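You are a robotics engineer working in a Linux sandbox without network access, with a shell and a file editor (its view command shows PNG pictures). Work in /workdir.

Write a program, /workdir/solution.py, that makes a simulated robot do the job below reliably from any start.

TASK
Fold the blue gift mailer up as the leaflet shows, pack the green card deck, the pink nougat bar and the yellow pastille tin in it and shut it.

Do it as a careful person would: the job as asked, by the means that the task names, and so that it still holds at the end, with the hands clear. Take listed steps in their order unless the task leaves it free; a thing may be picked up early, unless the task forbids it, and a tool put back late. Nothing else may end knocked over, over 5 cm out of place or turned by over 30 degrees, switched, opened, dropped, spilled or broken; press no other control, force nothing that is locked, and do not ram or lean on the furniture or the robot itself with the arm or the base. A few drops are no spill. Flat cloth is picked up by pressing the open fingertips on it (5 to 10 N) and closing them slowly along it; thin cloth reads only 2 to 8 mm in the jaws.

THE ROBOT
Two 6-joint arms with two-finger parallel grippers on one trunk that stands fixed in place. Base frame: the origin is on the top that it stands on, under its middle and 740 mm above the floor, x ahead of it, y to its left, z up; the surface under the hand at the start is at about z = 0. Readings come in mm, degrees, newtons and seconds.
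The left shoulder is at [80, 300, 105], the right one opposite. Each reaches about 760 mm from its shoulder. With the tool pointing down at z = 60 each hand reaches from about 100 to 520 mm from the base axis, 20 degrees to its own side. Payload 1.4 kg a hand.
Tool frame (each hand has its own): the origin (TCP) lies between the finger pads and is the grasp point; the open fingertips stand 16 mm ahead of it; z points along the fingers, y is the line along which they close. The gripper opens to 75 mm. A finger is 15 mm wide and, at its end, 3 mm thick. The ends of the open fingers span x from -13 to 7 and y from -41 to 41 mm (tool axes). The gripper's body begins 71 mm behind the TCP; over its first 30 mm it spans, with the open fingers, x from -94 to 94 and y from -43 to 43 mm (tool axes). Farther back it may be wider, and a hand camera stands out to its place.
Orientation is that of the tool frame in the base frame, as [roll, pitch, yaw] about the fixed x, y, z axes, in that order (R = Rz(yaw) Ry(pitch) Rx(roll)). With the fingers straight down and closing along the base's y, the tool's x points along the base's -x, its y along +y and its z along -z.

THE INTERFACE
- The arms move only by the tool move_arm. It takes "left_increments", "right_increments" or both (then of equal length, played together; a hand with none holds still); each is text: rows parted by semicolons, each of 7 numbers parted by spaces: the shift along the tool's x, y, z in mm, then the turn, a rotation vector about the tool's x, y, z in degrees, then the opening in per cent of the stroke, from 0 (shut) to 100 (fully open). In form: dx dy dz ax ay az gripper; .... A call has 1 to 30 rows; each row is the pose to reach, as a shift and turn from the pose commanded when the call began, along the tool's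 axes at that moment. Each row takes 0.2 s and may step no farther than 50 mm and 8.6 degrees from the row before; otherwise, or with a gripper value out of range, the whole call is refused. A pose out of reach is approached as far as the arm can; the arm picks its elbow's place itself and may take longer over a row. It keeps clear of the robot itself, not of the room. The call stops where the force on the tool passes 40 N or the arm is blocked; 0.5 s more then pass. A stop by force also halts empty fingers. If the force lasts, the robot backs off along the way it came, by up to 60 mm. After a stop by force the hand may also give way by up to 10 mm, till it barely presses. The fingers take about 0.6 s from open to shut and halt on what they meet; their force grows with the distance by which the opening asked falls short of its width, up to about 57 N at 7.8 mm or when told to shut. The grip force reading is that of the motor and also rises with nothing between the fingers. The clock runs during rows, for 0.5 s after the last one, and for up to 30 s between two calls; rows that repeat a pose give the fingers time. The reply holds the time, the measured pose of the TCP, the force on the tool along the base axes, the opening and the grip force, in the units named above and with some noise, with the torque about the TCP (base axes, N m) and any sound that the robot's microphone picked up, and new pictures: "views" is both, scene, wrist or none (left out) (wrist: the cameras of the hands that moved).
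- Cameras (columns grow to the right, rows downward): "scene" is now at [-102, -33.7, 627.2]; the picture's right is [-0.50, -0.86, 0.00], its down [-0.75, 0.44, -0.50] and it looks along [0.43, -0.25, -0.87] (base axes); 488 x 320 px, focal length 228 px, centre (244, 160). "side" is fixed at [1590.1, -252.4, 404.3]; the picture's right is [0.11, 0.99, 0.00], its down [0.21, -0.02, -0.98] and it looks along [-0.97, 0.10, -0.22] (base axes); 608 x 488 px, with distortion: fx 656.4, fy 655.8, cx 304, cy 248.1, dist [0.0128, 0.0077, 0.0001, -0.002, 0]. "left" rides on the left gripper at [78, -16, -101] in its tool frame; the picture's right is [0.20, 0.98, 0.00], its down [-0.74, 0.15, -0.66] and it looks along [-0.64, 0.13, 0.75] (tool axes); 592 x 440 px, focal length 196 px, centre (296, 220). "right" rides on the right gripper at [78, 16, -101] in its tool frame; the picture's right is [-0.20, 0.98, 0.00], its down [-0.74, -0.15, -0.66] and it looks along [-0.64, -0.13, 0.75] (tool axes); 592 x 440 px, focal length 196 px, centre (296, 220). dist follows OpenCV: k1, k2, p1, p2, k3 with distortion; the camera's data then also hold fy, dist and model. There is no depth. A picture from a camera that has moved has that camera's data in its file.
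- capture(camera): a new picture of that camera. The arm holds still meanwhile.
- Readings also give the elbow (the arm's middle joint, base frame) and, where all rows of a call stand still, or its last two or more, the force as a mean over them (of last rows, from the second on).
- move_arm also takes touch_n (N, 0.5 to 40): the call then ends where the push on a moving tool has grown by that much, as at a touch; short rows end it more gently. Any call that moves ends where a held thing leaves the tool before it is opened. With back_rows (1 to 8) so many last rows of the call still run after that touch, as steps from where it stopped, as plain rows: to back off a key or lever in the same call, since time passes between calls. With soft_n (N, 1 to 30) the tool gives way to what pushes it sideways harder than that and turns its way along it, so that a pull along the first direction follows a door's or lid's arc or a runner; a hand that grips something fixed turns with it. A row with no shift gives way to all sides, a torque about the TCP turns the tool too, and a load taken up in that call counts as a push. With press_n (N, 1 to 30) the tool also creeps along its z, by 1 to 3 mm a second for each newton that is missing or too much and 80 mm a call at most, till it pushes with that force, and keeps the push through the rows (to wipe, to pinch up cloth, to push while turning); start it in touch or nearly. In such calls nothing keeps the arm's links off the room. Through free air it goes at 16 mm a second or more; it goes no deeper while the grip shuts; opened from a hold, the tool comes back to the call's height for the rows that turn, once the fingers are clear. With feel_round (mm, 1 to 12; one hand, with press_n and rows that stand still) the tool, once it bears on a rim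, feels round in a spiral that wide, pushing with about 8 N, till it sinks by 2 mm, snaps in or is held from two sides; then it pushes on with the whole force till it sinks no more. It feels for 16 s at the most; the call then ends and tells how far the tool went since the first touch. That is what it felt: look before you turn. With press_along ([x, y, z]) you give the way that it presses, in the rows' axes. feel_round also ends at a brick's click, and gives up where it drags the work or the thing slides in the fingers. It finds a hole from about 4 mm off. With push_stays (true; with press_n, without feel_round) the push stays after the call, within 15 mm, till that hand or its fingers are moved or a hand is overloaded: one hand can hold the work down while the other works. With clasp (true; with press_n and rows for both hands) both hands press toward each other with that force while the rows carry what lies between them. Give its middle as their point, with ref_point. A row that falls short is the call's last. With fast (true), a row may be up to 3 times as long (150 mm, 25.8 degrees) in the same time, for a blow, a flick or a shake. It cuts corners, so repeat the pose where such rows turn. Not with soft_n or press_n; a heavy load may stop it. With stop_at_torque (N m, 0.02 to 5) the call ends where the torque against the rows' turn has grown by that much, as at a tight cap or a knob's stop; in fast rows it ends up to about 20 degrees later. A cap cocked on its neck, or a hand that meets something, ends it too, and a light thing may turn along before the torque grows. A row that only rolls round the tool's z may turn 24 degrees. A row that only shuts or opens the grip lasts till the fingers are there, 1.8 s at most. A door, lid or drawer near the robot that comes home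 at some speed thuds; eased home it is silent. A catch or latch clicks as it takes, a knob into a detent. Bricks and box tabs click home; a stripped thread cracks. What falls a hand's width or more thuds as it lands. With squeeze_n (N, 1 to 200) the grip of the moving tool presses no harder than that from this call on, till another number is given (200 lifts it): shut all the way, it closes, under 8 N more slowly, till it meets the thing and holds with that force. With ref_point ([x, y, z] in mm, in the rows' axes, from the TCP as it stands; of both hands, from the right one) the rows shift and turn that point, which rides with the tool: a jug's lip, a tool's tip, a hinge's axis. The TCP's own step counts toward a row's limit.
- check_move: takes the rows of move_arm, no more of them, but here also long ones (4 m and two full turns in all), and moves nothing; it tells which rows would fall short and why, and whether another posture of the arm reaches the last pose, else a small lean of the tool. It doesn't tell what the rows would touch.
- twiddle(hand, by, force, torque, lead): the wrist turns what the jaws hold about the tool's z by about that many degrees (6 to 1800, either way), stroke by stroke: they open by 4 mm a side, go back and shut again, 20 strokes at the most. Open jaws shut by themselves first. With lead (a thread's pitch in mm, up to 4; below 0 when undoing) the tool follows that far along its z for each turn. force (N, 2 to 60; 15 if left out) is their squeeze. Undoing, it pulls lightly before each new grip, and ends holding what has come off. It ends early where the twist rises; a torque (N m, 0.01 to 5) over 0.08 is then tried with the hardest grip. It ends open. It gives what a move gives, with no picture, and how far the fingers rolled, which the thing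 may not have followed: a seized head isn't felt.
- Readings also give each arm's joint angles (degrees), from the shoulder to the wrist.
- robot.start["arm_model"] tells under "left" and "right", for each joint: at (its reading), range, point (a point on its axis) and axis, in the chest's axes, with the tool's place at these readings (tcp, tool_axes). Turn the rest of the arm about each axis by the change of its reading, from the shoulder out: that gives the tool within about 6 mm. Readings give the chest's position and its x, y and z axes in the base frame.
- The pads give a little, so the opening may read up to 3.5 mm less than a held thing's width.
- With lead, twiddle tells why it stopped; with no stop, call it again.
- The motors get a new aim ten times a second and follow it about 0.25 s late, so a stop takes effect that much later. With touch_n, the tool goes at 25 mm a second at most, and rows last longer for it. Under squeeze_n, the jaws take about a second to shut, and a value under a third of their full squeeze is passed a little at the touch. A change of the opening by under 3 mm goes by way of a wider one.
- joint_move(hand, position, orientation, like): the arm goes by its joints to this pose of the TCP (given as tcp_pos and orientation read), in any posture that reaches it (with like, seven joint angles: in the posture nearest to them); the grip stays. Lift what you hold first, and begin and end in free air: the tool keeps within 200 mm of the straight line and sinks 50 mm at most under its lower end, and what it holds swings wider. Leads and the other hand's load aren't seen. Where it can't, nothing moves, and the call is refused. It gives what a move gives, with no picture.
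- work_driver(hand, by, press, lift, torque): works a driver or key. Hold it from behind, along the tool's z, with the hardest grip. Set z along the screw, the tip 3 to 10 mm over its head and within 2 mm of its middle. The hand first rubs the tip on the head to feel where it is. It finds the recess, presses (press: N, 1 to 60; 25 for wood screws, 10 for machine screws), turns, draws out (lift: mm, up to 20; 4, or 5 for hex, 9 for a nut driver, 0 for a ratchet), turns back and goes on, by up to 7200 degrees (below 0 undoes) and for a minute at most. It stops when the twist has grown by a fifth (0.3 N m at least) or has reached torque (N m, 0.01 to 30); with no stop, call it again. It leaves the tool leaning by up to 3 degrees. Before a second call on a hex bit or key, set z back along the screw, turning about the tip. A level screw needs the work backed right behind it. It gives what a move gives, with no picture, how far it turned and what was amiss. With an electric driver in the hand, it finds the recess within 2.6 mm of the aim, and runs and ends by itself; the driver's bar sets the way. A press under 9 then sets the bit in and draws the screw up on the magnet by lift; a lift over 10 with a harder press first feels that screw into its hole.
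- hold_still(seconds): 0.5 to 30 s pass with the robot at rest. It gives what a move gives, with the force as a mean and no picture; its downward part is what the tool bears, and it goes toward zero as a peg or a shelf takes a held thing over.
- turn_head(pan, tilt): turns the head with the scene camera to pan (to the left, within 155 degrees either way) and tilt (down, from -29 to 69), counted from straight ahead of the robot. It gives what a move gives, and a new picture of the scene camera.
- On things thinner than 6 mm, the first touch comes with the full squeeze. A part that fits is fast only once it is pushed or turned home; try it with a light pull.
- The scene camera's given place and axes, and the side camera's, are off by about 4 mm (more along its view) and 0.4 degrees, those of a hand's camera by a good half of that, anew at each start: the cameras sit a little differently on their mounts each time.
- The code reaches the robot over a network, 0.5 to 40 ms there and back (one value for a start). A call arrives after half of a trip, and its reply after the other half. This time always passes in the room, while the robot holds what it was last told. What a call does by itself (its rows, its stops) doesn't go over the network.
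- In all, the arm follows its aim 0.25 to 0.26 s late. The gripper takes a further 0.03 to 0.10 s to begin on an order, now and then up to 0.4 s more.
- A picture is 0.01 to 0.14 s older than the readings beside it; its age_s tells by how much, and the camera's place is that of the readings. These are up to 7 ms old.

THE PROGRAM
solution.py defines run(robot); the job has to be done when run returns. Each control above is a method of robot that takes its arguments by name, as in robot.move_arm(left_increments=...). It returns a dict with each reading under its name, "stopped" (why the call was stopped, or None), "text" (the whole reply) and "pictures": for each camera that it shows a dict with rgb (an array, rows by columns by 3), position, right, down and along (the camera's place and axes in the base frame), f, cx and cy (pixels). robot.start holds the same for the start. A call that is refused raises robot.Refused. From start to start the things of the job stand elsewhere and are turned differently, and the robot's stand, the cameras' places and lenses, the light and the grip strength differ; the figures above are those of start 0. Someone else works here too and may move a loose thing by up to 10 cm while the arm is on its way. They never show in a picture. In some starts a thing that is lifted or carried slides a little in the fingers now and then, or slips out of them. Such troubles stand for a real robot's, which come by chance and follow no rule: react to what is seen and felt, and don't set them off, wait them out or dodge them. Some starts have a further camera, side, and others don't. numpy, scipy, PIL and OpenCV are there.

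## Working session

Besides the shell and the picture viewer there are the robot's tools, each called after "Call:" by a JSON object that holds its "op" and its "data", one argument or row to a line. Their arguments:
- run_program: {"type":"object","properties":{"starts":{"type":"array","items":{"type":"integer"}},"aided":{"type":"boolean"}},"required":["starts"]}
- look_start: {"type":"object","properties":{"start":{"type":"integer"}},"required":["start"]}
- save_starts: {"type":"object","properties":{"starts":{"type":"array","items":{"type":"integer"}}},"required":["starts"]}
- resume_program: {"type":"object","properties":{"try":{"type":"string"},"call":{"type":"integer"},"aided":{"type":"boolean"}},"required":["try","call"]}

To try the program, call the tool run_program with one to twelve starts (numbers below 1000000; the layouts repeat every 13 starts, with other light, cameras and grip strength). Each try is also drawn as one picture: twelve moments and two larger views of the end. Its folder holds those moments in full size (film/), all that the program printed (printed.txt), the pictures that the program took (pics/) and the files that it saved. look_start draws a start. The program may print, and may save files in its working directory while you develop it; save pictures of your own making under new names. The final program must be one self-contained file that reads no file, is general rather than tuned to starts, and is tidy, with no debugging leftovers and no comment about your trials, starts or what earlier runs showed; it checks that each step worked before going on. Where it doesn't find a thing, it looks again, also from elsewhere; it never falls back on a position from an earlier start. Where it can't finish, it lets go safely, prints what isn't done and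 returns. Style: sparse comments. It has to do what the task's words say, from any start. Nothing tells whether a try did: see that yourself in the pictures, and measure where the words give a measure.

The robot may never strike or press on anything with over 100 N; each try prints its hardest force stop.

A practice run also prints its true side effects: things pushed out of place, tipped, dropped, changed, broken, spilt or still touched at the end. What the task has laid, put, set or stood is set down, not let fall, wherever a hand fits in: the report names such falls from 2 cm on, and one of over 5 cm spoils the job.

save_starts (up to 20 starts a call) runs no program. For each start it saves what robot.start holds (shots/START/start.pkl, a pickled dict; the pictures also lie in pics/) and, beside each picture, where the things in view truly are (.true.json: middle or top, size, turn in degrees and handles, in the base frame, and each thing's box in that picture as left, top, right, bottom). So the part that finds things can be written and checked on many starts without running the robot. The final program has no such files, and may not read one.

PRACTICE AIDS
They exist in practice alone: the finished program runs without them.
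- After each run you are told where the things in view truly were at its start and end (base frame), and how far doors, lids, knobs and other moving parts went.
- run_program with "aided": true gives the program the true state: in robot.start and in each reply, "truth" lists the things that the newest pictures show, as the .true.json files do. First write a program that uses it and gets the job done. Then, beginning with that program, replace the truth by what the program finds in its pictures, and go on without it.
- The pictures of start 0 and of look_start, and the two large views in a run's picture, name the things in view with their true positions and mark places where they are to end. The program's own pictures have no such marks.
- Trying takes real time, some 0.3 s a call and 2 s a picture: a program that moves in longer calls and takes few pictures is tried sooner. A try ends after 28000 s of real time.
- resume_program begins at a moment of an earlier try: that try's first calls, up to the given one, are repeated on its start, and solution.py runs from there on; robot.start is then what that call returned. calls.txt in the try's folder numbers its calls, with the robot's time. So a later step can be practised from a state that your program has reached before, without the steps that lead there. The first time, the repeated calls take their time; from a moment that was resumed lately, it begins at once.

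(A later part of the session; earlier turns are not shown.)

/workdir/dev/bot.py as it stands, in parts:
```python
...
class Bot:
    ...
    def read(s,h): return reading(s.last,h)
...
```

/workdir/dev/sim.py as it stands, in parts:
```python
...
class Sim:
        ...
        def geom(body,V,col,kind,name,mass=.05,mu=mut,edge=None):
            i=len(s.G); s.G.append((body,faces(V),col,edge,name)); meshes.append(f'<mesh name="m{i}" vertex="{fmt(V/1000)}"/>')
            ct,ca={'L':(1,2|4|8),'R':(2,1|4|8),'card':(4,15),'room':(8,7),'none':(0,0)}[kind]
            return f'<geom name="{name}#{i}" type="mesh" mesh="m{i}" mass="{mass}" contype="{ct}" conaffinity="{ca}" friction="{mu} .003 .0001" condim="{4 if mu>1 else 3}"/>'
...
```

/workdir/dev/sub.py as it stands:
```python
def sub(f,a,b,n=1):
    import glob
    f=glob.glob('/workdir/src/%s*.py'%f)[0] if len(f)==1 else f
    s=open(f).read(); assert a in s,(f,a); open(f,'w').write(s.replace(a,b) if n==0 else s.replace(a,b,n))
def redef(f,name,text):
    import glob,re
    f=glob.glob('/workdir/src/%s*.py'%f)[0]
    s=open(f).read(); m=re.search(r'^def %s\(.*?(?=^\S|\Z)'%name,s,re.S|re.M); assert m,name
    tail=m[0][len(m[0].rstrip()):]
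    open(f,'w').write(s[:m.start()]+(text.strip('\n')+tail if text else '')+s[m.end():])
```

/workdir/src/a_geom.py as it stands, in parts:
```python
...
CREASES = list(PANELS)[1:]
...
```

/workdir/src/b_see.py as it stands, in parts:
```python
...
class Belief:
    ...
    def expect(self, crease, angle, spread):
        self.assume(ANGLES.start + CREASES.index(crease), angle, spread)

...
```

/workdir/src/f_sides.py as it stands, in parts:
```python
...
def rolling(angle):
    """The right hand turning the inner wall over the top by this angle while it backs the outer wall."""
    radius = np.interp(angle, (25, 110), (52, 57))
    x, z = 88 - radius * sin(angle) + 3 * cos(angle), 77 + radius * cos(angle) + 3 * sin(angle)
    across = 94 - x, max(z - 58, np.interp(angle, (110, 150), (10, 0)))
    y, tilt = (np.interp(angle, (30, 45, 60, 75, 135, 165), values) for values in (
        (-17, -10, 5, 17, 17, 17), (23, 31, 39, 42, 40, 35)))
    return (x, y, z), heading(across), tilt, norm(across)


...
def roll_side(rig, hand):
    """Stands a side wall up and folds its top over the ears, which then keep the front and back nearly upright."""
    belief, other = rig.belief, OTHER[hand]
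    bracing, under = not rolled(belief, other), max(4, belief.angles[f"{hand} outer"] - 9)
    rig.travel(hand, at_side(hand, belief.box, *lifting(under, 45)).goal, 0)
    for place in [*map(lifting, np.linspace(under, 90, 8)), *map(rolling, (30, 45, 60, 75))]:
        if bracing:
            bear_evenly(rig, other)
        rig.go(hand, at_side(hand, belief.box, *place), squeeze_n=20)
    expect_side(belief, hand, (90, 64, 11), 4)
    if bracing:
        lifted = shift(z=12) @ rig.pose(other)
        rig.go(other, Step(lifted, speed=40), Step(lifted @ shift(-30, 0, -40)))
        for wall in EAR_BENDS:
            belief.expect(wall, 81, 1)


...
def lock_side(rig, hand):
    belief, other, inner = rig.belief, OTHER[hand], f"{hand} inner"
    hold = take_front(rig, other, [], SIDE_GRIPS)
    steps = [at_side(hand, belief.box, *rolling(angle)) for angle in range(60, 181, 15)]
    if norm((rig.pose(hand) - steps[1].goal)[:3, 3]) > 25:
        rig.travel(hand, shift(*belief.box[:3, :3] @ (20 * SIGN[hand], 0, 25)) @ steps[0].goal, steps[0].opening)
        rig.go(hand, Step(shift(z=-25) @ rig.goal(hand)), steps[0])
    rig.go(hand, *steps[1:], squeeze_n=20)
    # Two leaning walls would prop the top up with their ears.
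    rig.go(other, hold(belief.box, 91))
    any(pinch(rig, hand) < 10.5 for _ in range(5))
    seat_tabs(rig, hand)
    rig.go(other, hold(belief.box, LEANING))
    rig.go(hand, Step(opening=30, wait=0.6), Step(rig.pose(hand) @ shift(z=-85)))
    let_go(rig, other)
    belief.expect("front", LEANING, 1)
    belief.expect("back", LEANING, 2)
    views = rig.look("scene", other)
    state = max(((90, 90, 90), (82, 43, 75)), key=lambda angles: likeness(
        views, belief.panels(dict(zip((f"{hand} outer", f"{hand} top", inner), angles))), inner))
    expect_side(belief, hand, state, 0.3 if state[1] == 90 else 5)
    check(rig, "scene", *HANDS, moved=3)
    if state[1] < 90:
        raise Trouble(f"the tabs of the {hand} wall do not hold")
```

```bash
cd /workdir && cat > tmp/e.py <<'E'
exec(open('/workdir/dev/sub.py').read())
sub('f','''(30, 45, 60, 75, 135, 165), values) for values in (
        (-17, -10, 5, 17, 17, 17), (23, 31, 39, 42, 40, 35)))''','''(30, 75, 135, 165), values) for values in ((-17, -17, 17, 17), (23, 33, 40, 35)))''')
sub('f','steps[1].goal)[:3, 3]) > 25','steps[1].goal)[:3, 3]) > 60')
E
python tmp/e.py; ./rs 3 7 10 moves=1; ./so 3 7 190 150 | grep -v hits| tail -n +14 | head -45 | cut -c1-150; tail -4 tmp/s3/out.txt | cut -c1-250
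```

```text
failed
 m 218 t363 r d[7 -3 0] F[0 -3 2] o71.8 | 252 47 4 -90 2 lo2 rt41
 m 219 t364 r d[6 -3 0] F[0 -2 1] o70.7 | 252 47 4 -90 2 lfe82 rt56
 m 220 t365 r d[4 -3 0] F[0 -4 0] o68.6 | 251 47 4 -91 2 lbe79 rt71
 m 221 t367 l d[1 0 0] F[-2 -2 4] o58.0 | 251 52 2 -92 0 F83 B84 lfe92 lbe82 lo-0 rt67
== done 7 call 221 t367 cpu3
== 8 lock the right wall
> lock_side right call 221 t367
 m 222 t369 l d[1 0 0] F[1 2 0] o34.0 | 250 53 2 -92 0 rbe91
 fit 223 l 0.82 box [247.2 51.4 -91.5] t0 l[0.2 0.1 0.6] r[-0.2 2.8 0. ] F 81/83 B 84/84 lfe 99/92 lbe 85/82 rfe 92/91 rbe 85/91 ro 90/90 rt 64/67 ri 
 m 224 t371 l d[1 -1 2] F[-3 -1 4] o2.7 | 251 52 2 -92 0 F81 rfe97 rbe94
 m 225 t375 r d[-1 4 9] F[-11 -4 24] o11.0 | 257 55 2 -90 0 B80 rfe90 rbe90 rt52 ri125
 m 226 t376 l d[6 3 1] F[-4 6 8] o6.3 | 267 55 2 -92 0 ri119
 m 227 t378 r d[7 5 8] F[-5 1 15] o17.0 | 268 53 2 -91 0
 m 228 t379 r d[7 7 7] F[0 2 6] o21.9 | 268 52 2 -91 0 rt53 ri113
 m 229 t381 r d[6 4 7] F[-1 -2 11] o16.1 | 267 52 2 -91 0 ri118
 m 230 t382 r d[6 4 5] F[2 -2 2] o21.1 | 267 50 2 -91 0 F87 ri113
 m 231 t383 r d[2 -1 2] F[2 -10 7] o10.0 | 264 50 2 -92 0 rt59 ri119
 m 232 t384 r d[4 0 3] F[0 -2 5] o15.9 | 265 48 2 -92 0 ri115
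 > seat_tabs right call 232 t384
 m 233 t385 r d[3 -1 0] F[0 -2 -5] o15.8 | 264 47 2 -92 0 rbe92
 m 234 t386 r d[10 2 9] F[1 -2 16] o15.9 | 264 46 1 -92 0
 m 235 t388 r d[1 -6 0] F[1 -5 -2] o10.7 | 261 44 2 -92 0 rt61 ri118
 m 236 t389 r d[1 -12 -1] F[5 -4 -6] o16.7 | 260 37 2 -92 0 F89 ri115
 m 237 t393 r d[23 -12 15] F[8 -13 23] o16.4 | 260 26 1 -92 0 F91 rt64
 m 238 t394 r d[23 -6 14] F[6 -5 23] o22.3 | 260 28 2 -92 1 F85 B82 lfe97 rfe92 rt66 ri107
 m 239 t396 r d[23 -10 17] F[9 -4 31] o15.9 | 259 28 2 -91 1 lfe102 rfe90 rt64 ri116
 m 240 t397 r d[22 -6 16] F[6 -8 33] o21.1 | 259 28 3 -91 1 lfe105 rfe92 rt73 ri103
 m 241 t400 r d[13 -13 12] F[4 -7 27] o21.6 | 256 27 2 -90 1 lfe100
 m 242 t401 r d[13 -12 12] F[4 -6 24] o26.1 | 256 26 3 -90 1 rt76 ri97
 m 243 t403 r d[18 -12 16] F[4 -5 35] o23.5 | 254 24 3 -90 1 lfe95 ri99
 m 244 t405 r d[17 -11 15] F[8 -3 30] o28.1 | 254 23 4 -89 2 rt80 ri91
 m 245 t407 r d[15 -16 16] F[2 -7 35] o25.6 | 254 20 4 -89 3 B84 lfe92
 m 246 t408 r d[16 -15 15] F[4 -6 33] o31.0 | 254 19 4 -89 3 rbe93 rt87 ri83
 m 247 t409 r d[-1 -1 -1] F[0 -1 1] o30.2 | 254 19 4 -89 3 lfe90 rt73 ri98
 m 248 t410 l d[15 -15 14] F[-1 -1 9] o0.0 | 254 19 5 -89 3 F83 lfe84 rbe92
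 m 249 t412 r d[0 2 -1] F[1 0 -2] o30.1 | 226 12 42 -102 21 lfe80 lo17 rfe90 rbe90 rt63
 m 250 t414 l d[2 -2 1] F[1 0 0] o34.0 | 205 16 44 -92 19 B82 lfe87 lo8 ri96
 fit 255 slr 0.21 box [247.8 50.4 -91.7] t19 l[37.3 -44.7 1.1] r[35.7 -42.9 0.8] F 84/82 B 81/82 lfe 99/87 lbe 85/82 lo -0/8 rfe 92/90 rbe 85/90 ro 82
 fit 255 slr 0.41 box [251. 30.1 -80.7] t19 l[6. -35.2 1. ] r[5.5 -64.5 0.6] F 84/82 B 79/82 lfe 99/87 lbe 85/82 lo -0/8 rfe 92/90 rbe 85/90 ro 77/89 
 fit 255 slr 0.40 box [251.8 30.6 -80.4] t19 l[6.2 -35.2 0.9] r[5.9 -65.3 0.7] F 84/82 B 78/82 lfe 99/87 lbe 85/82 lo -0/8 rfe 92/90 rbe 85/90 ro 76/8
FAILED ['run:66', '<lambda>:13', 'lock_side:274', 'check:65'] Trouble('the mailer is not as it should be')
end t414.1 {'Lfin-left front ear': 12, 'Rhous-right top': 1, 'Rfin-right inner': 2, 'Rfin-right outer': 2, 'Rheel-right outer': 2} box [247.2 51.4 -91
items ([423.4, 389.7, 8.1], -0.3, 0) ([229.0, -412.0, 8.0], 85.0, 0) ([36.9, -469.6, 8.0], 0.0, 0)
 fit 255 slr 0.40 box [251.8  30.6 -80.4] t19 l[  6.2 -35.2   0.9] r[  5.9 -65.3   0.7] F 84/82 B 78/82 lfe 99/87 lbe 85/82 lo -0/8 rfe 92/90 rbe 85/90 ro 76/89 rt 43/63 ri 75/96
FAILED ['run:66', '<lambda>:13', 'lock_side:274', 'check:65'] Trouble('the mailer is not as it should be')
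end t414.1 {'Lfin-left front ear': 12, 'Rhous-right top': 1, 'Rfin-right inner': 2, 'Rfin-right outer': 2, 'Rheel-right outer': 2} box [247.2  51.4 -91.5] t19 l[ 38.1 -44.    1.1] r[ 36.4 -42.7   0.7] F 84/82 B 84/82 lfe 99/87 lbe 85/82 lo -0/8 rfe 9
items ([423.4, 389.7, 8.1], -0.3, 0) ([229.0, -412.0, 8.0], 85.0, 0) ([36.9, -469.6, 8.0], 0.0, 0)
```

```bash
cd /workdir && grep hits tmp/s3/out.txt | tail -3; rm -f tmp/a.png; ./film 3 373 382 6 "(60,-150,200)" "(250,0,50)" 700; sed -n 20,47p dev/sim.py | cut -c1-260; sed -n 78,88p dev/sim.py | cut -c1-220
```

```text
  hits {'Lfin-left back ear': 9, 'Lfin-left front ear': 15, 'Rfin-right inner': 4, 'Rfin-right outer': 8}
   hits {'Rfin-right inner': 30, 'Lfin-front': 95, 'Rfin-right outer': 28, 'Rheel-right outer': 37, 'Rhous-right top': 56, 'Lfin-left front ear': 18}
    if k in TABLE: x,y=TABLE[k]; T['table']=[x-310,y+530,90]
    else: x,a=EDGE[k]; T['table']=[*apply(planar(x,0,a),[60,-310,0])[:2],a]; T['mailer leaflet']=[*apply(planar(30,-165,a),[-210,-96,0])[:2],a+180]
    return T
class Sim:
    Refused=type('Refused',(Exception,),{})
    def __init__(s,seed,err=1.,mu=1.2,mut=.5,soft=.09,keep=.57,jit=0):
        s.rng=r=np.random.default_rng(seed); s.L=L=layout(seed%13); st=pickle.load(open(f'/workdir/shots/{seed%13}/start.pkl','rb')); s.G=[]; meshes=[]; s.soft=soft; s.keep=keep
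        for n in list(ITEMS)+['blue gift mailer']: L[n]=L[n]+jit*r.uniform(-1,1,3)*([12,12,180] if n in ITEMS else [6,6,2])
        def geom(body,V,col,kind,name,mass=.05,mu=mut,edge=None):
            i=len(s.G); s.G.append((body,faces(V),col,edge,name)); meshes.append(f'<mesh name="m{i}" vertex="{fmt(V/1000)}"/>')
            ct,ca={'L':(1,2|4|8),'R':(2,1|4|8),'card':(4,15),'room':(8,7),'none':(0,0)}[kind]
            return f'<geom name="{name}#{i}" type="mesh" mesh="m{i}" mass="{mass}" contype="{ct}" conaffinity="{ca}" friction="{mu} .003 .0001" condim="{4 if mu>1 else 3}"/>'
        W=geom('world',apply(planar(*L['table']),cuboid((-530,530),(-310,310),(-30,0))),(165,163,156),'none','tablev')
        W+=f'<geom name="table#" type="box" size=".53 .31 .015" pos="{fmt([L["table"][0]/1000,L["table"][1]/1000,-.015])}" euler="0 0 {np.radians(L["table"][2])}" contype="8" conaffinity="7" friction="{mut}"/>'
        W+=geom('world',apply(planar(*L['mailer leaflet']),[(x,y,z) for x in(-210,210) for y,z in((-96,0),(96,0),(96,240),(78.4,249))]),(170,162,148),'room','leaflet')
        for x,y in itertools.product((-134,0,134),(48,138,222)): W+=geom('world',apply(planar(*L['mailer leaflet'])@shift(y=-96)@turn(55*X),cuboid((x-40,x+40),(y-28,y+28),(0,1))),(70,90,125),'none','ink')
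        W+=geom('world',np.array([p+[14*cos(a),14*sin(a),4] for p in(20*X,np.array([-175,0,580])) for a in range(0,360,45)]),(95,103,125),'room','mast')
        s.E={}; act=''
        for h in HANDS:
            g=SIGN[h]; k=h[0].upper(); s.E[h]=E=dict(dq=r.normal(0,[.6,.8,.8,1.8,1.5,1.5])*err,cam=shift(*r.normal(0,1.4,3)*err)@turn(r.normal(0,.15,3)*err))
            Z0=np.array([0,0,0,0,90,0.]); C=links(h,Z0); A=arm_shapes(h,Z0); loc=lambda i,j:apply(inv(C[j]),A[i])*[.85,.85,1]; dark=(62,62,62)
            H=hand_shapes(h,0); fing=''
            for j,d in enumerate((1,-1)):
                fing+=f'<body name="{h}f{j}" gravcomp="1"><joint name="{h}f{j}" type="slide" axis="0 {d} 0" range="-.001 .0385" damping="60" armature="1"/>'+geom(f'{h}f{j}',H[2*j][:12],dark,k,k+'fin',.02,mu)+geom(f'{h}f{j}',H[2*j][8:],dark,k,k+'fin',.02,mu)+ge
            hand=f'<body name="{h}tip" gravcomp="1" pos="{fmt(WRIST_TO_TIP/1000)}">'+''.join(geom(h+'tip',V,dark,k,k+n,m,mu) for V,n,m in zip(H[4:],('hous','cyl','cam','stalk'),(.25,.4,.05,.01)))+fing+'</body>'
            spec=[(shoulder(h)+r.normal(0,[8,4,4])*err,g*Z,''),([20,0,0],Y,geom(h+'1',loc(0,0),(225,220,215),k,k+'upper',1)),([0,0,UPPER],Y,geom(h+'2',loc(1,1),dark,k,k+'elbow',.4)+geom(h+'2',loc(2,1),(225,220,215),k,k+'fore',.6)),(FORE,Y,geom(h+'3',loc(3,2),d
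            W+=geom('world',A[4],dark,'none','foot')
            for i,(p,a,ge) in enumerate(spec):
        b=s.d.body(n); T=shift(*b.xpos*1000); T[:3,:3]=b.xmat.reshape(3,3); return T
    def angles(s): return dict(zip(CREASES,np.degrees(s.d.qpos[s.cq])))
    def tick(s):
        m,d=s.m,s.d; th=d.qpos[s.cq]; s.peak=np.maximum(s.peak,abs(th)); y=.148
        k=np.where(s.peak<y,.5,.074/(.45*s.peak+.081))
        lo=np.sign(th)*np.maximum(abs(th)-y,0)*.49; s.rest=np.where(th>0,np.maximum(s.rest,lo-(s.rest<0)*.5),np.minimum(s.rest,lo+(s.rest>0)*.5))
        s.rest+=np.where((s.peak>y)&(.61*(th-.148)>s.rest),.61*(th-.148)-s.rest,0)*.02/1.5
        for c,j in zip(CREASES,s.cj):
            if 'ear' in c: m.jnt_range[j,1]=2.95
        m.jnt_stiffness[s.cj]=k*s.wid; m.qpos_spring[s.cq]=s.rest; m.dof_frictionloss[s.cd]=.002*s.wid
        for h in HANDS:
```

View /workdir/tmp/a.png

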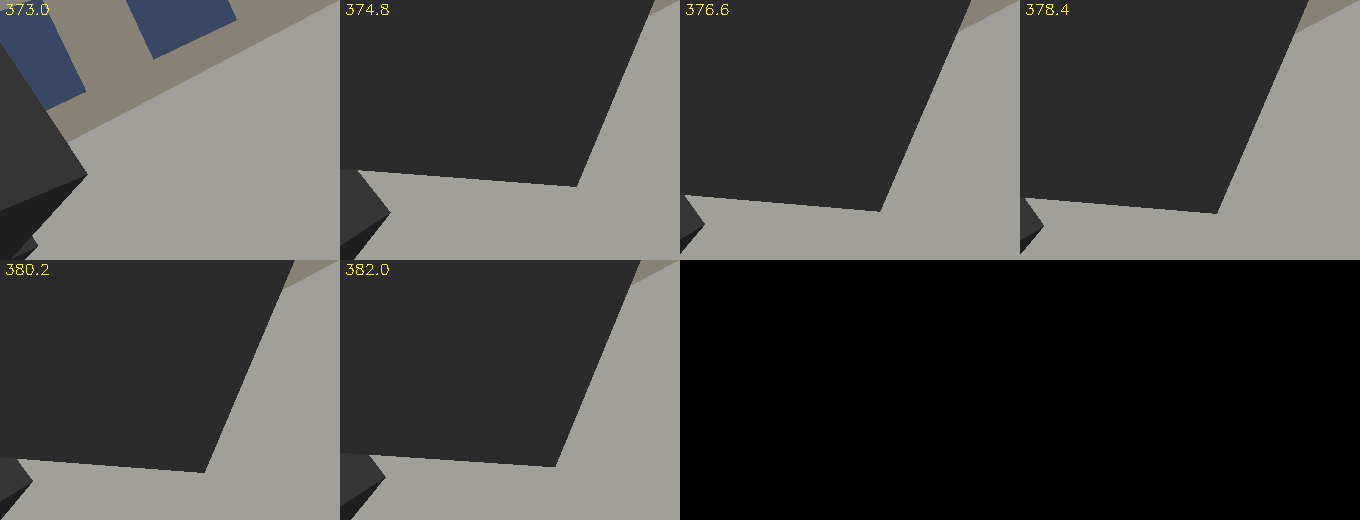

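```bash
cd /workdir && cat > tmp/e.py <<'E'
exec(open('/workdir/dev/sub.py').read())
sub('f','np.interp(angle, (25, 110), (52, 57))','np.interp(angle, (25, 110, 180), (52, 57, 52))')
sub('f','''            belief.expect(wall, 81, 1)''','''            belief.expect(wall, LEANING - 1, 1)''')
sub('/workdir/dev/sim.py','''        m,d=s.m,s.d; th=d.qpos[s.cq];''','''        if not hasattr(s,'slick') and s.peak[CREASES.index('back')]>2:
            s.slick=1
            for i in range(s.m.ngeom):
                if s.m.geom_friction[i,0]>1: s.m.geom_friction[i,0]=.7 if 'fin' in s.m.geom(i).name else .5
        m,d=s.m,s.d; th=d.qpos[s.cq];''')
E
python tmp/e.py; ./rs 3 7 10 moves=1; ./so 3 7 190 150 | grep -v hits| tail -n +22 | head -30 | cut -c1-110; tail -4 tmp/s3/out.txt | cut -c1-250; ./mk 7 10 058_start3 moves=1
```

```text
 fit 223 l 0.80 box [246.5 50.5 -91. ] t0 l[0.6 -0.1 1.2] r[0.1 2.5 0.1] F 83/84 B 84/84 lfe 99/92 lbe 85/82 r
 m 224 t371 l d[0 -1 2] F[-5 0 6] o2.7 | 250 50 2 -91 0 rfe93 rbe93
 !! 225 sound a click
 m 225 t375 r d[-1 -3 3] F[-5 -5 10] o10.8 | 253 49 2 -90 0 rfe90 rbe90 rt81 ri99
 m 226 t376 l d[5 -1 2] F[0 2 7] o2.7 | 256 50 2 -91 0 F89 rt85 ri94
 m 227 t378 r d[0 1 1] F[-1 0 2] o9.4 | 254 52 2 -91 0
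 m 228 t379 r d[0 2 1] F[0 1 -1] o13.9 | 250 51 2 -91 0 ri89
 > seat_tabs right call 228 t379
 m 229 t379 r d[0 0 0] F[1 0 1] o14.0 | 250 51 2 -91 0
 m 230 t380 r d[2 3 3] F[1 -2 1] o14.2 | 248 49 2 -91 0 F91 rt87
 m 231 t381 r d[3 2 5] F[0 -3 10] o14.5 | 248 49 2 -91 0
 m 232 t383 r d[4 3 5] F[0 -7 11] o9.5 | 248 51 2 -91 0 ri93
 m 233 t384 r d[5 6 5] F[-2 0 10] o14.5 | 248 51 2 -91 0 ri89
 m 234 t387 r d[14 12 12] F[2 0 18] o9.4 | 248 53 2 -91 0 rt88 ri92
 m 235 t388 r d[13 15 12] F[4 2 20] o14.3 | 248 54 2 -91 0 ri89
 m 236 t390 r d[19 17 14] F[7 5 22] o9.3 | 250 55 2 -91 0 rt90 ri90
 m 237 t391 r d[18 18 14] F[3 1 19] o13.8 | 249 55 2 -91 0
 m 238 t394 r d[25 23 19] F[5 3 28] o9.3 | 248 55 2 -91 0
 m 239 t395 r d[25 25 18] F[10 3 28] o13.8 | 249 56 2 -91 1
 m 240 t397 r d[25 24 19] F[0 4 43] o9.3 | 248 56 2 -91 0
 m 241 t398 r d[26 28 20] F[7 3 32] o13.8 | 249 58 2 -90 1 lbe83
 m 242 t400 r d[22 23 18] F[4 4 30] o9.4 | 249 57 2 -91 1
 m 243 t401 r d[23 26 18] F[7 4 31] o13.9 | 250 59 3 -90 1
 m 244 t403 r d[-1 -4 -1] F[5 -1 -2] o14.0 | 250 53 3 -91 1
 m 245 t404 l d[-2 3 -2] F[1 1 1] o2.7 | 247 54 4 -91 1 F85 B85
 m 246 t406 r d[1 1 -1] F[0 0 1] o30.0 | 248 52 5 -91 2
 m 247 t408 l d[0 -1 -1] F[-2 0 -1] o34.0 | 248 52 2 -91 0
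 fit 252 slr 0.93 box [244.6 51.1 -91.1] t0 l[1.1 -0.3 0.5] r[-0. 2.6 0.7] F 84/85 B 85/85 lfe 98/94 lbe 85/84
== done 8 call 252 t408 cpu14
== 9 raise the left wall
== done 10 call 284 t459 cpu3
ALL DONE
end t459.5 {} box [236.2 -28.7 -98.8] t1 l[-1.2  4.8  0.9] r[-3.3  4.5  0.5] F 84/85 B 86/85 lfe 98/98 lbe 85/98 lo 90/91 lt 64/69 li 11/8 rfe 91/90 rbe 80/90 ro 90/90 rt 90/90 ri 90/90
items ([423.4, 389.7, 8.1], -0.3, 0) ([229.0, -412.0, 8.0], 85.0, 0) ([36.9, -469.6, 8.0], 0.0, 0)
resume at call 218
```

Call:
{"op": "resume_program", "data": {
  "try": "058_start3",
  "call": 218,
  "aided": true
}}

```text
start 3: the program ran to its end; ended at 547 s after 78 calls; force stops 0; side effects: gift box front is still touched; gift box left side is still touched; gift box left inner is still touched; picture: runs/068_start3/film.png
truly, at the start (base frame, mm): blue gift mailer middle [184.0, 52.0, 2.0], turned -112.0 degrees; green card deck middle [422.0, 190.0, 8.0], turned 55.0 degrees; blue gift mailer inside top [188.0, 50.0, 3.0], turned -112.0 degrees; pink nougat bar middle [229.0, -412.0, 8.0], turned 85.0 degrees; yellow pastille tin middle [254.0, -214.0, 8.0], turned 125.0 degrees; mailer leaflet middle [428.0, -342.0, 133.0], turned -94.0 degrees; blue gift mailer left inner wall middle [262.0, 246.0, 2.0], turned to 0.0 degrees (shut 90.0, open 0.0); blue gift mailer left wall top middle [248.0, 209.0, 2.0], turned to 0.0 degrees (shut 90.0, open 0.0); blue gift mailer right lid wing middle [309.0, -116.0, 2.0], turned to 0.0 degrees (shut 90.0, open 0.0); blue gift mailer left back ear middle [309.0, 124.0, 2.0], turned to 0.0 degrees (shut 90.0, open 0.0); blue gift mailer left outer wall middle [233.0, 172.0, 2.0], turned to -0.0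 degrees (shut 90.0, open 0.0); blue gift mailer left lid wing middle [391.0, 86.0, 2.0], turned to 0.0 degrees (shut 90.0, open 0.0); blue gift mailer right back ear middle [224.0, -87.0, 2.0], turned to 0.0 degrees (shut 90.0, open 0.0); blue gift mailer right inner wall middle [106.0, -142.0, 2.0], turned to 0.0 degrees (shut 90.0, open 0.0); blue gift mailer right wall top middle [121.0, -106.0, 2.0], turned to 0.0 degrees (shut 90.0, open 0.0); blue gift mailer left front ear middle [144.0, 191.0, 2.0], turned to -0.0 degrees (shut 90.0, open 0.0)
truly, at the end (base frame, mm): blue gift mailer middle [232.0, -37.0, 2.0], turned -99.0 degrees; green card deck middle [424.0, 365.0, 8.0], turned 120.0 degrees; blue gift mailer inside top [236.0, -37.0, 3.0], turned -99.0 degrees; pink nougat bar middle [229.0, -412.0, 8.0], turned 85.0 degrees; yellow pastille tin middle [73.0, -467.0, 8.0], turned 0.0 degrees; blue gift mailer left wall top middle [246.0, 51.0, 76.0], turned to 62.4 degrees (shut 90.0, open 0.0); blue gift mailer left inner wall middle [240.0, 14.0, 87.0], turned to 10.9 degrees (shut 90.0, open 0.0); blue gift mailer right front ear middle [184.0, -120.0, 39.0], turned to 89.4 degrees (shut 90.0, open 0.0); blue gift mailer left front ear middle [213.0, 55.0, 39.0], turned to 95.9 degrees (shut 90.0, open 0.0); blue gift mailer left outer wall middle [247.0, 55.0, 38.0], turned to 90.8 degrees (shut 90.0, open 0.0); blue gift mailer right wall top middle [217.0, -126.0, 75.0], turned to 88.4 degrees (shut 90.0, open 0.0); blue gift mailer front wall middle [175.0, -27.0, 38.0], turned to 84.6 degrees (shut 90.0, open 0.0); blue gift mailer right inner wall middle [218.0, -122.0, 39.0], turned to 91.0 degrees (shut 90.0, open 0.0); blue gift mailer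 right outer wall middle [216.0, -129.0, 38.0], turned to 89.6 degrees (shut 90.0, open 0.0); blue gift mailer left back ear middle [280.0, 44.0, 39.0], turned to 94.7 degrees (shut 90.0, open 0.0); blue gift mailer right back ear middle [251.0, -131.0, 39.0], turned to 89.4 degrees (shut 90.0, open 0.0)
truly, parts that move: blue gift mailer left inner wall turns from 90 (shut) to 0 (open) degrees: 0 at the start, 0 to 13.1 on the way, 10.9 at the end; blue gift mailer left wall top turns from 90 (shut) to 0 (open) degrees: 0 at the start, -0.1 to 62.4 on the way, 62.4 at the end; blue gift mailer right lid wing turns from 90 (shut) to 0 (open) degrees: 0 at the start, 0 to 0.8 on the way, 0.7 at the end; blue gift mailer left back ear turns from 90 (shut) to 0 (open) degrees: 0 at the start, 0 to 97.1 on the way, 94.7 at the end; blue gift mailer left outer wall turns from 90 (shut) to 0 (open) degrees: -0 at the start, -0 to 91 on the way, 90.8 at the end; blue gift mailer left lid wing turns from 90 (shut) to 0 (open) degrees: 0 at the start, -1.5 to 0 on the way, -1.3 at the end; blue gift mailer right back ear turns from 90 (shut) to 0 (open) degrees: 0 at the start, 0 to 91.1 on the way, 89.4 at the end; blue gift mailer right inner wall turns from 90 (shut) to 0 (open) degrees: 0 at the start, 0 to 111.8 on the way, 91 at the end
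```

```bash
cd /workdir && cut -c1-150 runs/068*/out.txt | awk 'NR>14 && NR<=55'; tail -3 runs/068*/out.txt | cut -c1-250
```

```text
 m 231 t436 r d[ 0 -2 -1] F[ 0 -4  1] o70.4 | 262 83 2 -94 0 rt51
 m 232 t438 r d[ 2 -2  0] F[0 0 1] o72.2 | 262 83 2 -94 0 rt64
 m 233 t440 l d[ 0  0 -2] F[1 0 0] o57.6 | 261 84 2 -94 0 B81 lfe92 lbe82 ri11
== done 7 call 233 t440 cpu0
== 8 lock the right wall
> lock_side right call 233 t440
 m 234 t442 l d[ 0  0 -1] F[0 0 0] o34.1 | 261 84 2 -94 0
 fit 235 l 0.82 box [263.5  87.8 -93.3] err [2.5 3.8 0.7] z2 t0 F 83/92 B 81/81 lfe 97/92 lbe 90/82 rfe 95/92 rbe 93/91 rw 8/1 ro 90/90 rt 64/65 ri 11
 m 236 t446 l d[ 0 -1  0] F[-1  0  0] o2.6 | 262 85 2 -94 0 F83
 m 237 t450 r d[2 5 1] F[-2 -2 -1] o36.1 | 264 85 2 -94 0 rt70 ri91
 m 238 t451 l d[ 1 -2  0] F[-1 -2  0] o2.6 | 264 83 2 -94 0 F90 ri101
 m 239 t453 r d[ 0 -1 -1] F[ 0 -2  0] o8.8 | 264 83 2 -94 0 rfe90 ri111
 m 240 t455 r d[ 0  0 -1] F[-1  0 -1] o13.9 | 264 83 2 -94 0 rt67 ri109
 > seat_tabs right call 240 t455
  m 241 t456 r d[1 1 1] F[-1 -2  1] o13.2 | 264 84 2 -94 0
  m 242 t457 r d[4 2 3] F[0 2 6] o13.2 | 264 84 2 -94 0 ri111
  m 243 t458 r d[3 2 5] F[ 0  2 12] o13.2 | 264 84 2 -94 0
  m 244 t460 r d[4 1 5] F[ 0  1 10] o8.8 | 264 84 2 -94 0
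  m 245 t462 r d[4 2 4] F[1 1 9] o13.0 | 264 84 2 -94 0 rt69 ri108
  m 246 t465 r d[12  3 11] F[-1  0 19] o8.8 | 263 84 2 -94 0 ri111
  m 247 t466 r d[12  4 11] F[ 0  2 17] o12.8 | 263 84 2 -94 0 ri107
  m 248 t468 r d[16  4 15] F[ 0  0 24] o8.8 | 263 84 2 -94 0 rt71 ri110
  m 249 t469 r d[16  5 14] F[ 0  0 23] o12.8 | 263 84 2 -94 0 ri107
  m 250 t472 r d[19  4 15] F[ 2 -1 26] o8.6 | 263 85 2 -94 0
  m 251 t473 r d[19  6 15] F[ 2 -2 23] o13.6 | 263 85 2 -94 0 rt78 ri101
  m 252 t476 r d[23  5 17] F[ 2 -4 31] o8.8 | 263 85 2 -94 0 rt81
  m 253 t477 r d[22  7 17] F[ 4 -1 29] o13.6 | 263 85 2 -94 0 B82 rt83 ri97
  m 254 t480 r d[22  5 20] F[ 3 -4 35] o9.0 | 263 85 2 -94 0 rt86 ri94
  m 255 t481 r d[21  7 20] F[ 3 -3 35] o14.1 | 263 85 2 -94 0 rt88 ri91
  m 256 t482 r d[4 3 5] F[ 0 -1  7] o14.1 | 263 85 2 -94 0
 m 257 t483 l d[ 0 -1  0] F[ 2 -1  0] o2.6 | 262 85 2 -94 0 F85
 m 258 t485 r d[-1  1 -3] F[2 2 0] o30.1 | 263 85 2 -94 0
 m 259 t487 l d[0 1 0] F[ 0  0 -1] o33.7 | 263 85 2 -94 0
 fit 264 slr 0.88 box [262.6  88.9 -93.6] err [-0.4  3.9  0.4] z2 t0 F 84/85 B 83/83 lfe 97/92 lbe 90/82 rfe 95/89 rbe 92/89 rw 8/1 ro 90/90 rt 90/88 
== done 8 call 264 t487 cpu1
== 9 raise the left wall
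> raise_side left call 264 t487
 > tip_over left call 264 t487
  m 265 t491 r d[-2 -1  0] F[ 0  0 -1] o30.1 | 263 85 2 -94 0
  > bring left [232. -28.   0. -99.] .. ([ 30. -54.  51.   0.],[ 30. -54.  51.   0.]) call 265 t491
   m 266 t493 l d[-1  1  0] F[-2  1 -1] o33.7 | 263 85 2 -94 0
ALL DONE
end t547.0 {} box [234.1 -31.  -98.5] err [2.1 6.  0.5] z2 t0 F 84/85 B 83/83 lfe 97/96 lbe 90/95 lo 90/91 lt 64/62 li 11/11 rfe 95/89 rbe 92/89 rw 7/1 ro 90/90 rt 90/88 ri 90/91
items ([424.0, 365.0, 8.0], 120.0, 0) ([229.0, -412.0, 8.0], 85.0, 0) ([73.0, -467.0, 8.0], 0.0, 0)
```

```bash
cd /workdir && ls && wc -l src/*.py && cat src/h_run.py && cat rs && cat mk
```

```text
dev
film
mk
o
pics
rs
runs
shots
so
solution.py
src
start0
tmp
  223 src/a_geom.py
  426 src/b_see.py
  299 src/c_rig.py
  314 src/d_start.py
  315 src/e_fold.py
  276 src/f_sides.py
   26 src/h_run.py
 1879 total


# ---------------------------------------------------------------- the job

STAGES = [("find the mailer", survey),
          ("fold the front wall up", raise_front),
          ("lift the lid", lift_lid),
          ("fold the back wall up", bend_back),
          ("fold the left ears in", lambda rig: fold_ears(rig, "left")),
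          ("fold the right ears in", lambda rig: fold_ears(rig, "right")),
          ("raise the right wall", lambda rig: raise_side(rig, "right")),
          ("roll the right wall", lambda rig: roll_side(rig, "right")),
          ("lock the right wall", lambda rig: lock_side(rig, "right")),
          ("raise the left wall", lambda rig: raise_side(rig, "left")),
          ("roll the left wall", lambda rig: roll_side(rig, "left")),
          ("lock the left wall", lambda rig: lock_side(rig, "left"))]


def run(robot):
    rig = Rig(robot)
    for index, (_, stage) in enumerate(STAGES):
        try:
            stage(rig)
        except (Trouble, robot.Refused) as trouble:
            print(f"Stopped because {trouble}. Not done: " + "; ".join(name for name, _ in STAGES[index:]))
            return
#!/usr/bin/env python
"""replica run: rs seed [first [last]] [k=v sim options] ; film via ./film"""
import sys,os,glob,pickle
os.environ['OMP_NUM_THREADS']=os.environ['OPENBLAS_NUM_THREADS']='1'
sys.path.insert(0,'/workdir/dev'); import sim
sim.cv2.setNumThreads(1)
a=[x for x in sys.argv[1:] if '=' not in x]; kw={k:eval(v) for k,v in(x.split('=') for x in sys.argv[1:] if '=' in x)}
seed=int(a[0]); first=int(a[1]) if a[1:] else 0; last=int(a[2]) if a[2:] else 99; d=f'/workdir/tmp/s{seed}'; os.makedirs(d,exist_ok=True)
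G={}
for f in sorted(glob.glob('/workdir/src/*.py'))+([kw.pop('x')] if 'x' in kw else [])+['/workdir/dev/trace.py']: exec(compile(open(f).read(),f,'exec'),G)
G['DEV'].update(dir=d,first=first,last=last,moves=kw.pop('moves',0))
if first:
    s=sim.Sim.__new__(sim.Sim); s.__dict__=pickle.load(open(f'{d}/sim{first}.pkl','rb')); s.__dict__.update(kw); s.start=s.reply(); G['DEV']['state']=open(f'{d}/state{first}.pkl','rb').read()
else:
    for f in glob.glob(d+'/*'): os.remove(f)
    s=sim.Sim(seed,**kw)
s.film=[s.d.time,.2]; s.frames=[]; G['run'](s); pickle.dump(s.__dict__,open(d+'/end.pkl','wb'))
#!/usr/bin/env python
"""mk [final | first last [rundir]] [at=call] [x=extra.py] [moves=1]"""
import sys,glob,pickle
a=[x for x in sys.argv[1:] if '=' not in x]; kw=dict(x.split('=') for x in sys.argv[1:] if '=' in x)
s=''.join(open(f).read() for f in sorted(glob.glob('/workdir/src/*.py')))
if a!=['final']:
    s+=(open(kw['x']).read() if 'x' in kw else '')+open('/workdir/dev/trace.py').read()+f"DEV.update(first={a[0]},last={a[1]},moves={kw.get('moves',0)})\n"
    if a[2:]:
        d=f'/workdir/runs/{a[2]}'
        if 'at' in kw:
            n=int(kw['at']); st=max((x for x in(pickle.load(open(f,'rb')) for f in glob.glob(d+'/state*.pkl')) if x['n']<=n),key=lambda x:x['n'])
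            for r in pickle.load(open(d+'/log.pkl','rb')):
                if r['n']>n: break
                st['belief']['mean']=r['mean']; st.update(n=r['n'],asked=r['asked'],openings=r.get('openings') or {h:r[h+'_opening'] for h in('left','right')},**r.get('more',{}))
                if r['cov'] is not None: st['belief']['cov']=r['cov'].astype(float)
        else: st=pickle.load(open(f'{d}/state{a[0]}.pkl','rb'))
        s+=f"DEV['state']={pickle.dumps(st)!r}\n"; print('resume at call',st['n'])
open('/workdir/solution.py','w').write(s)
```

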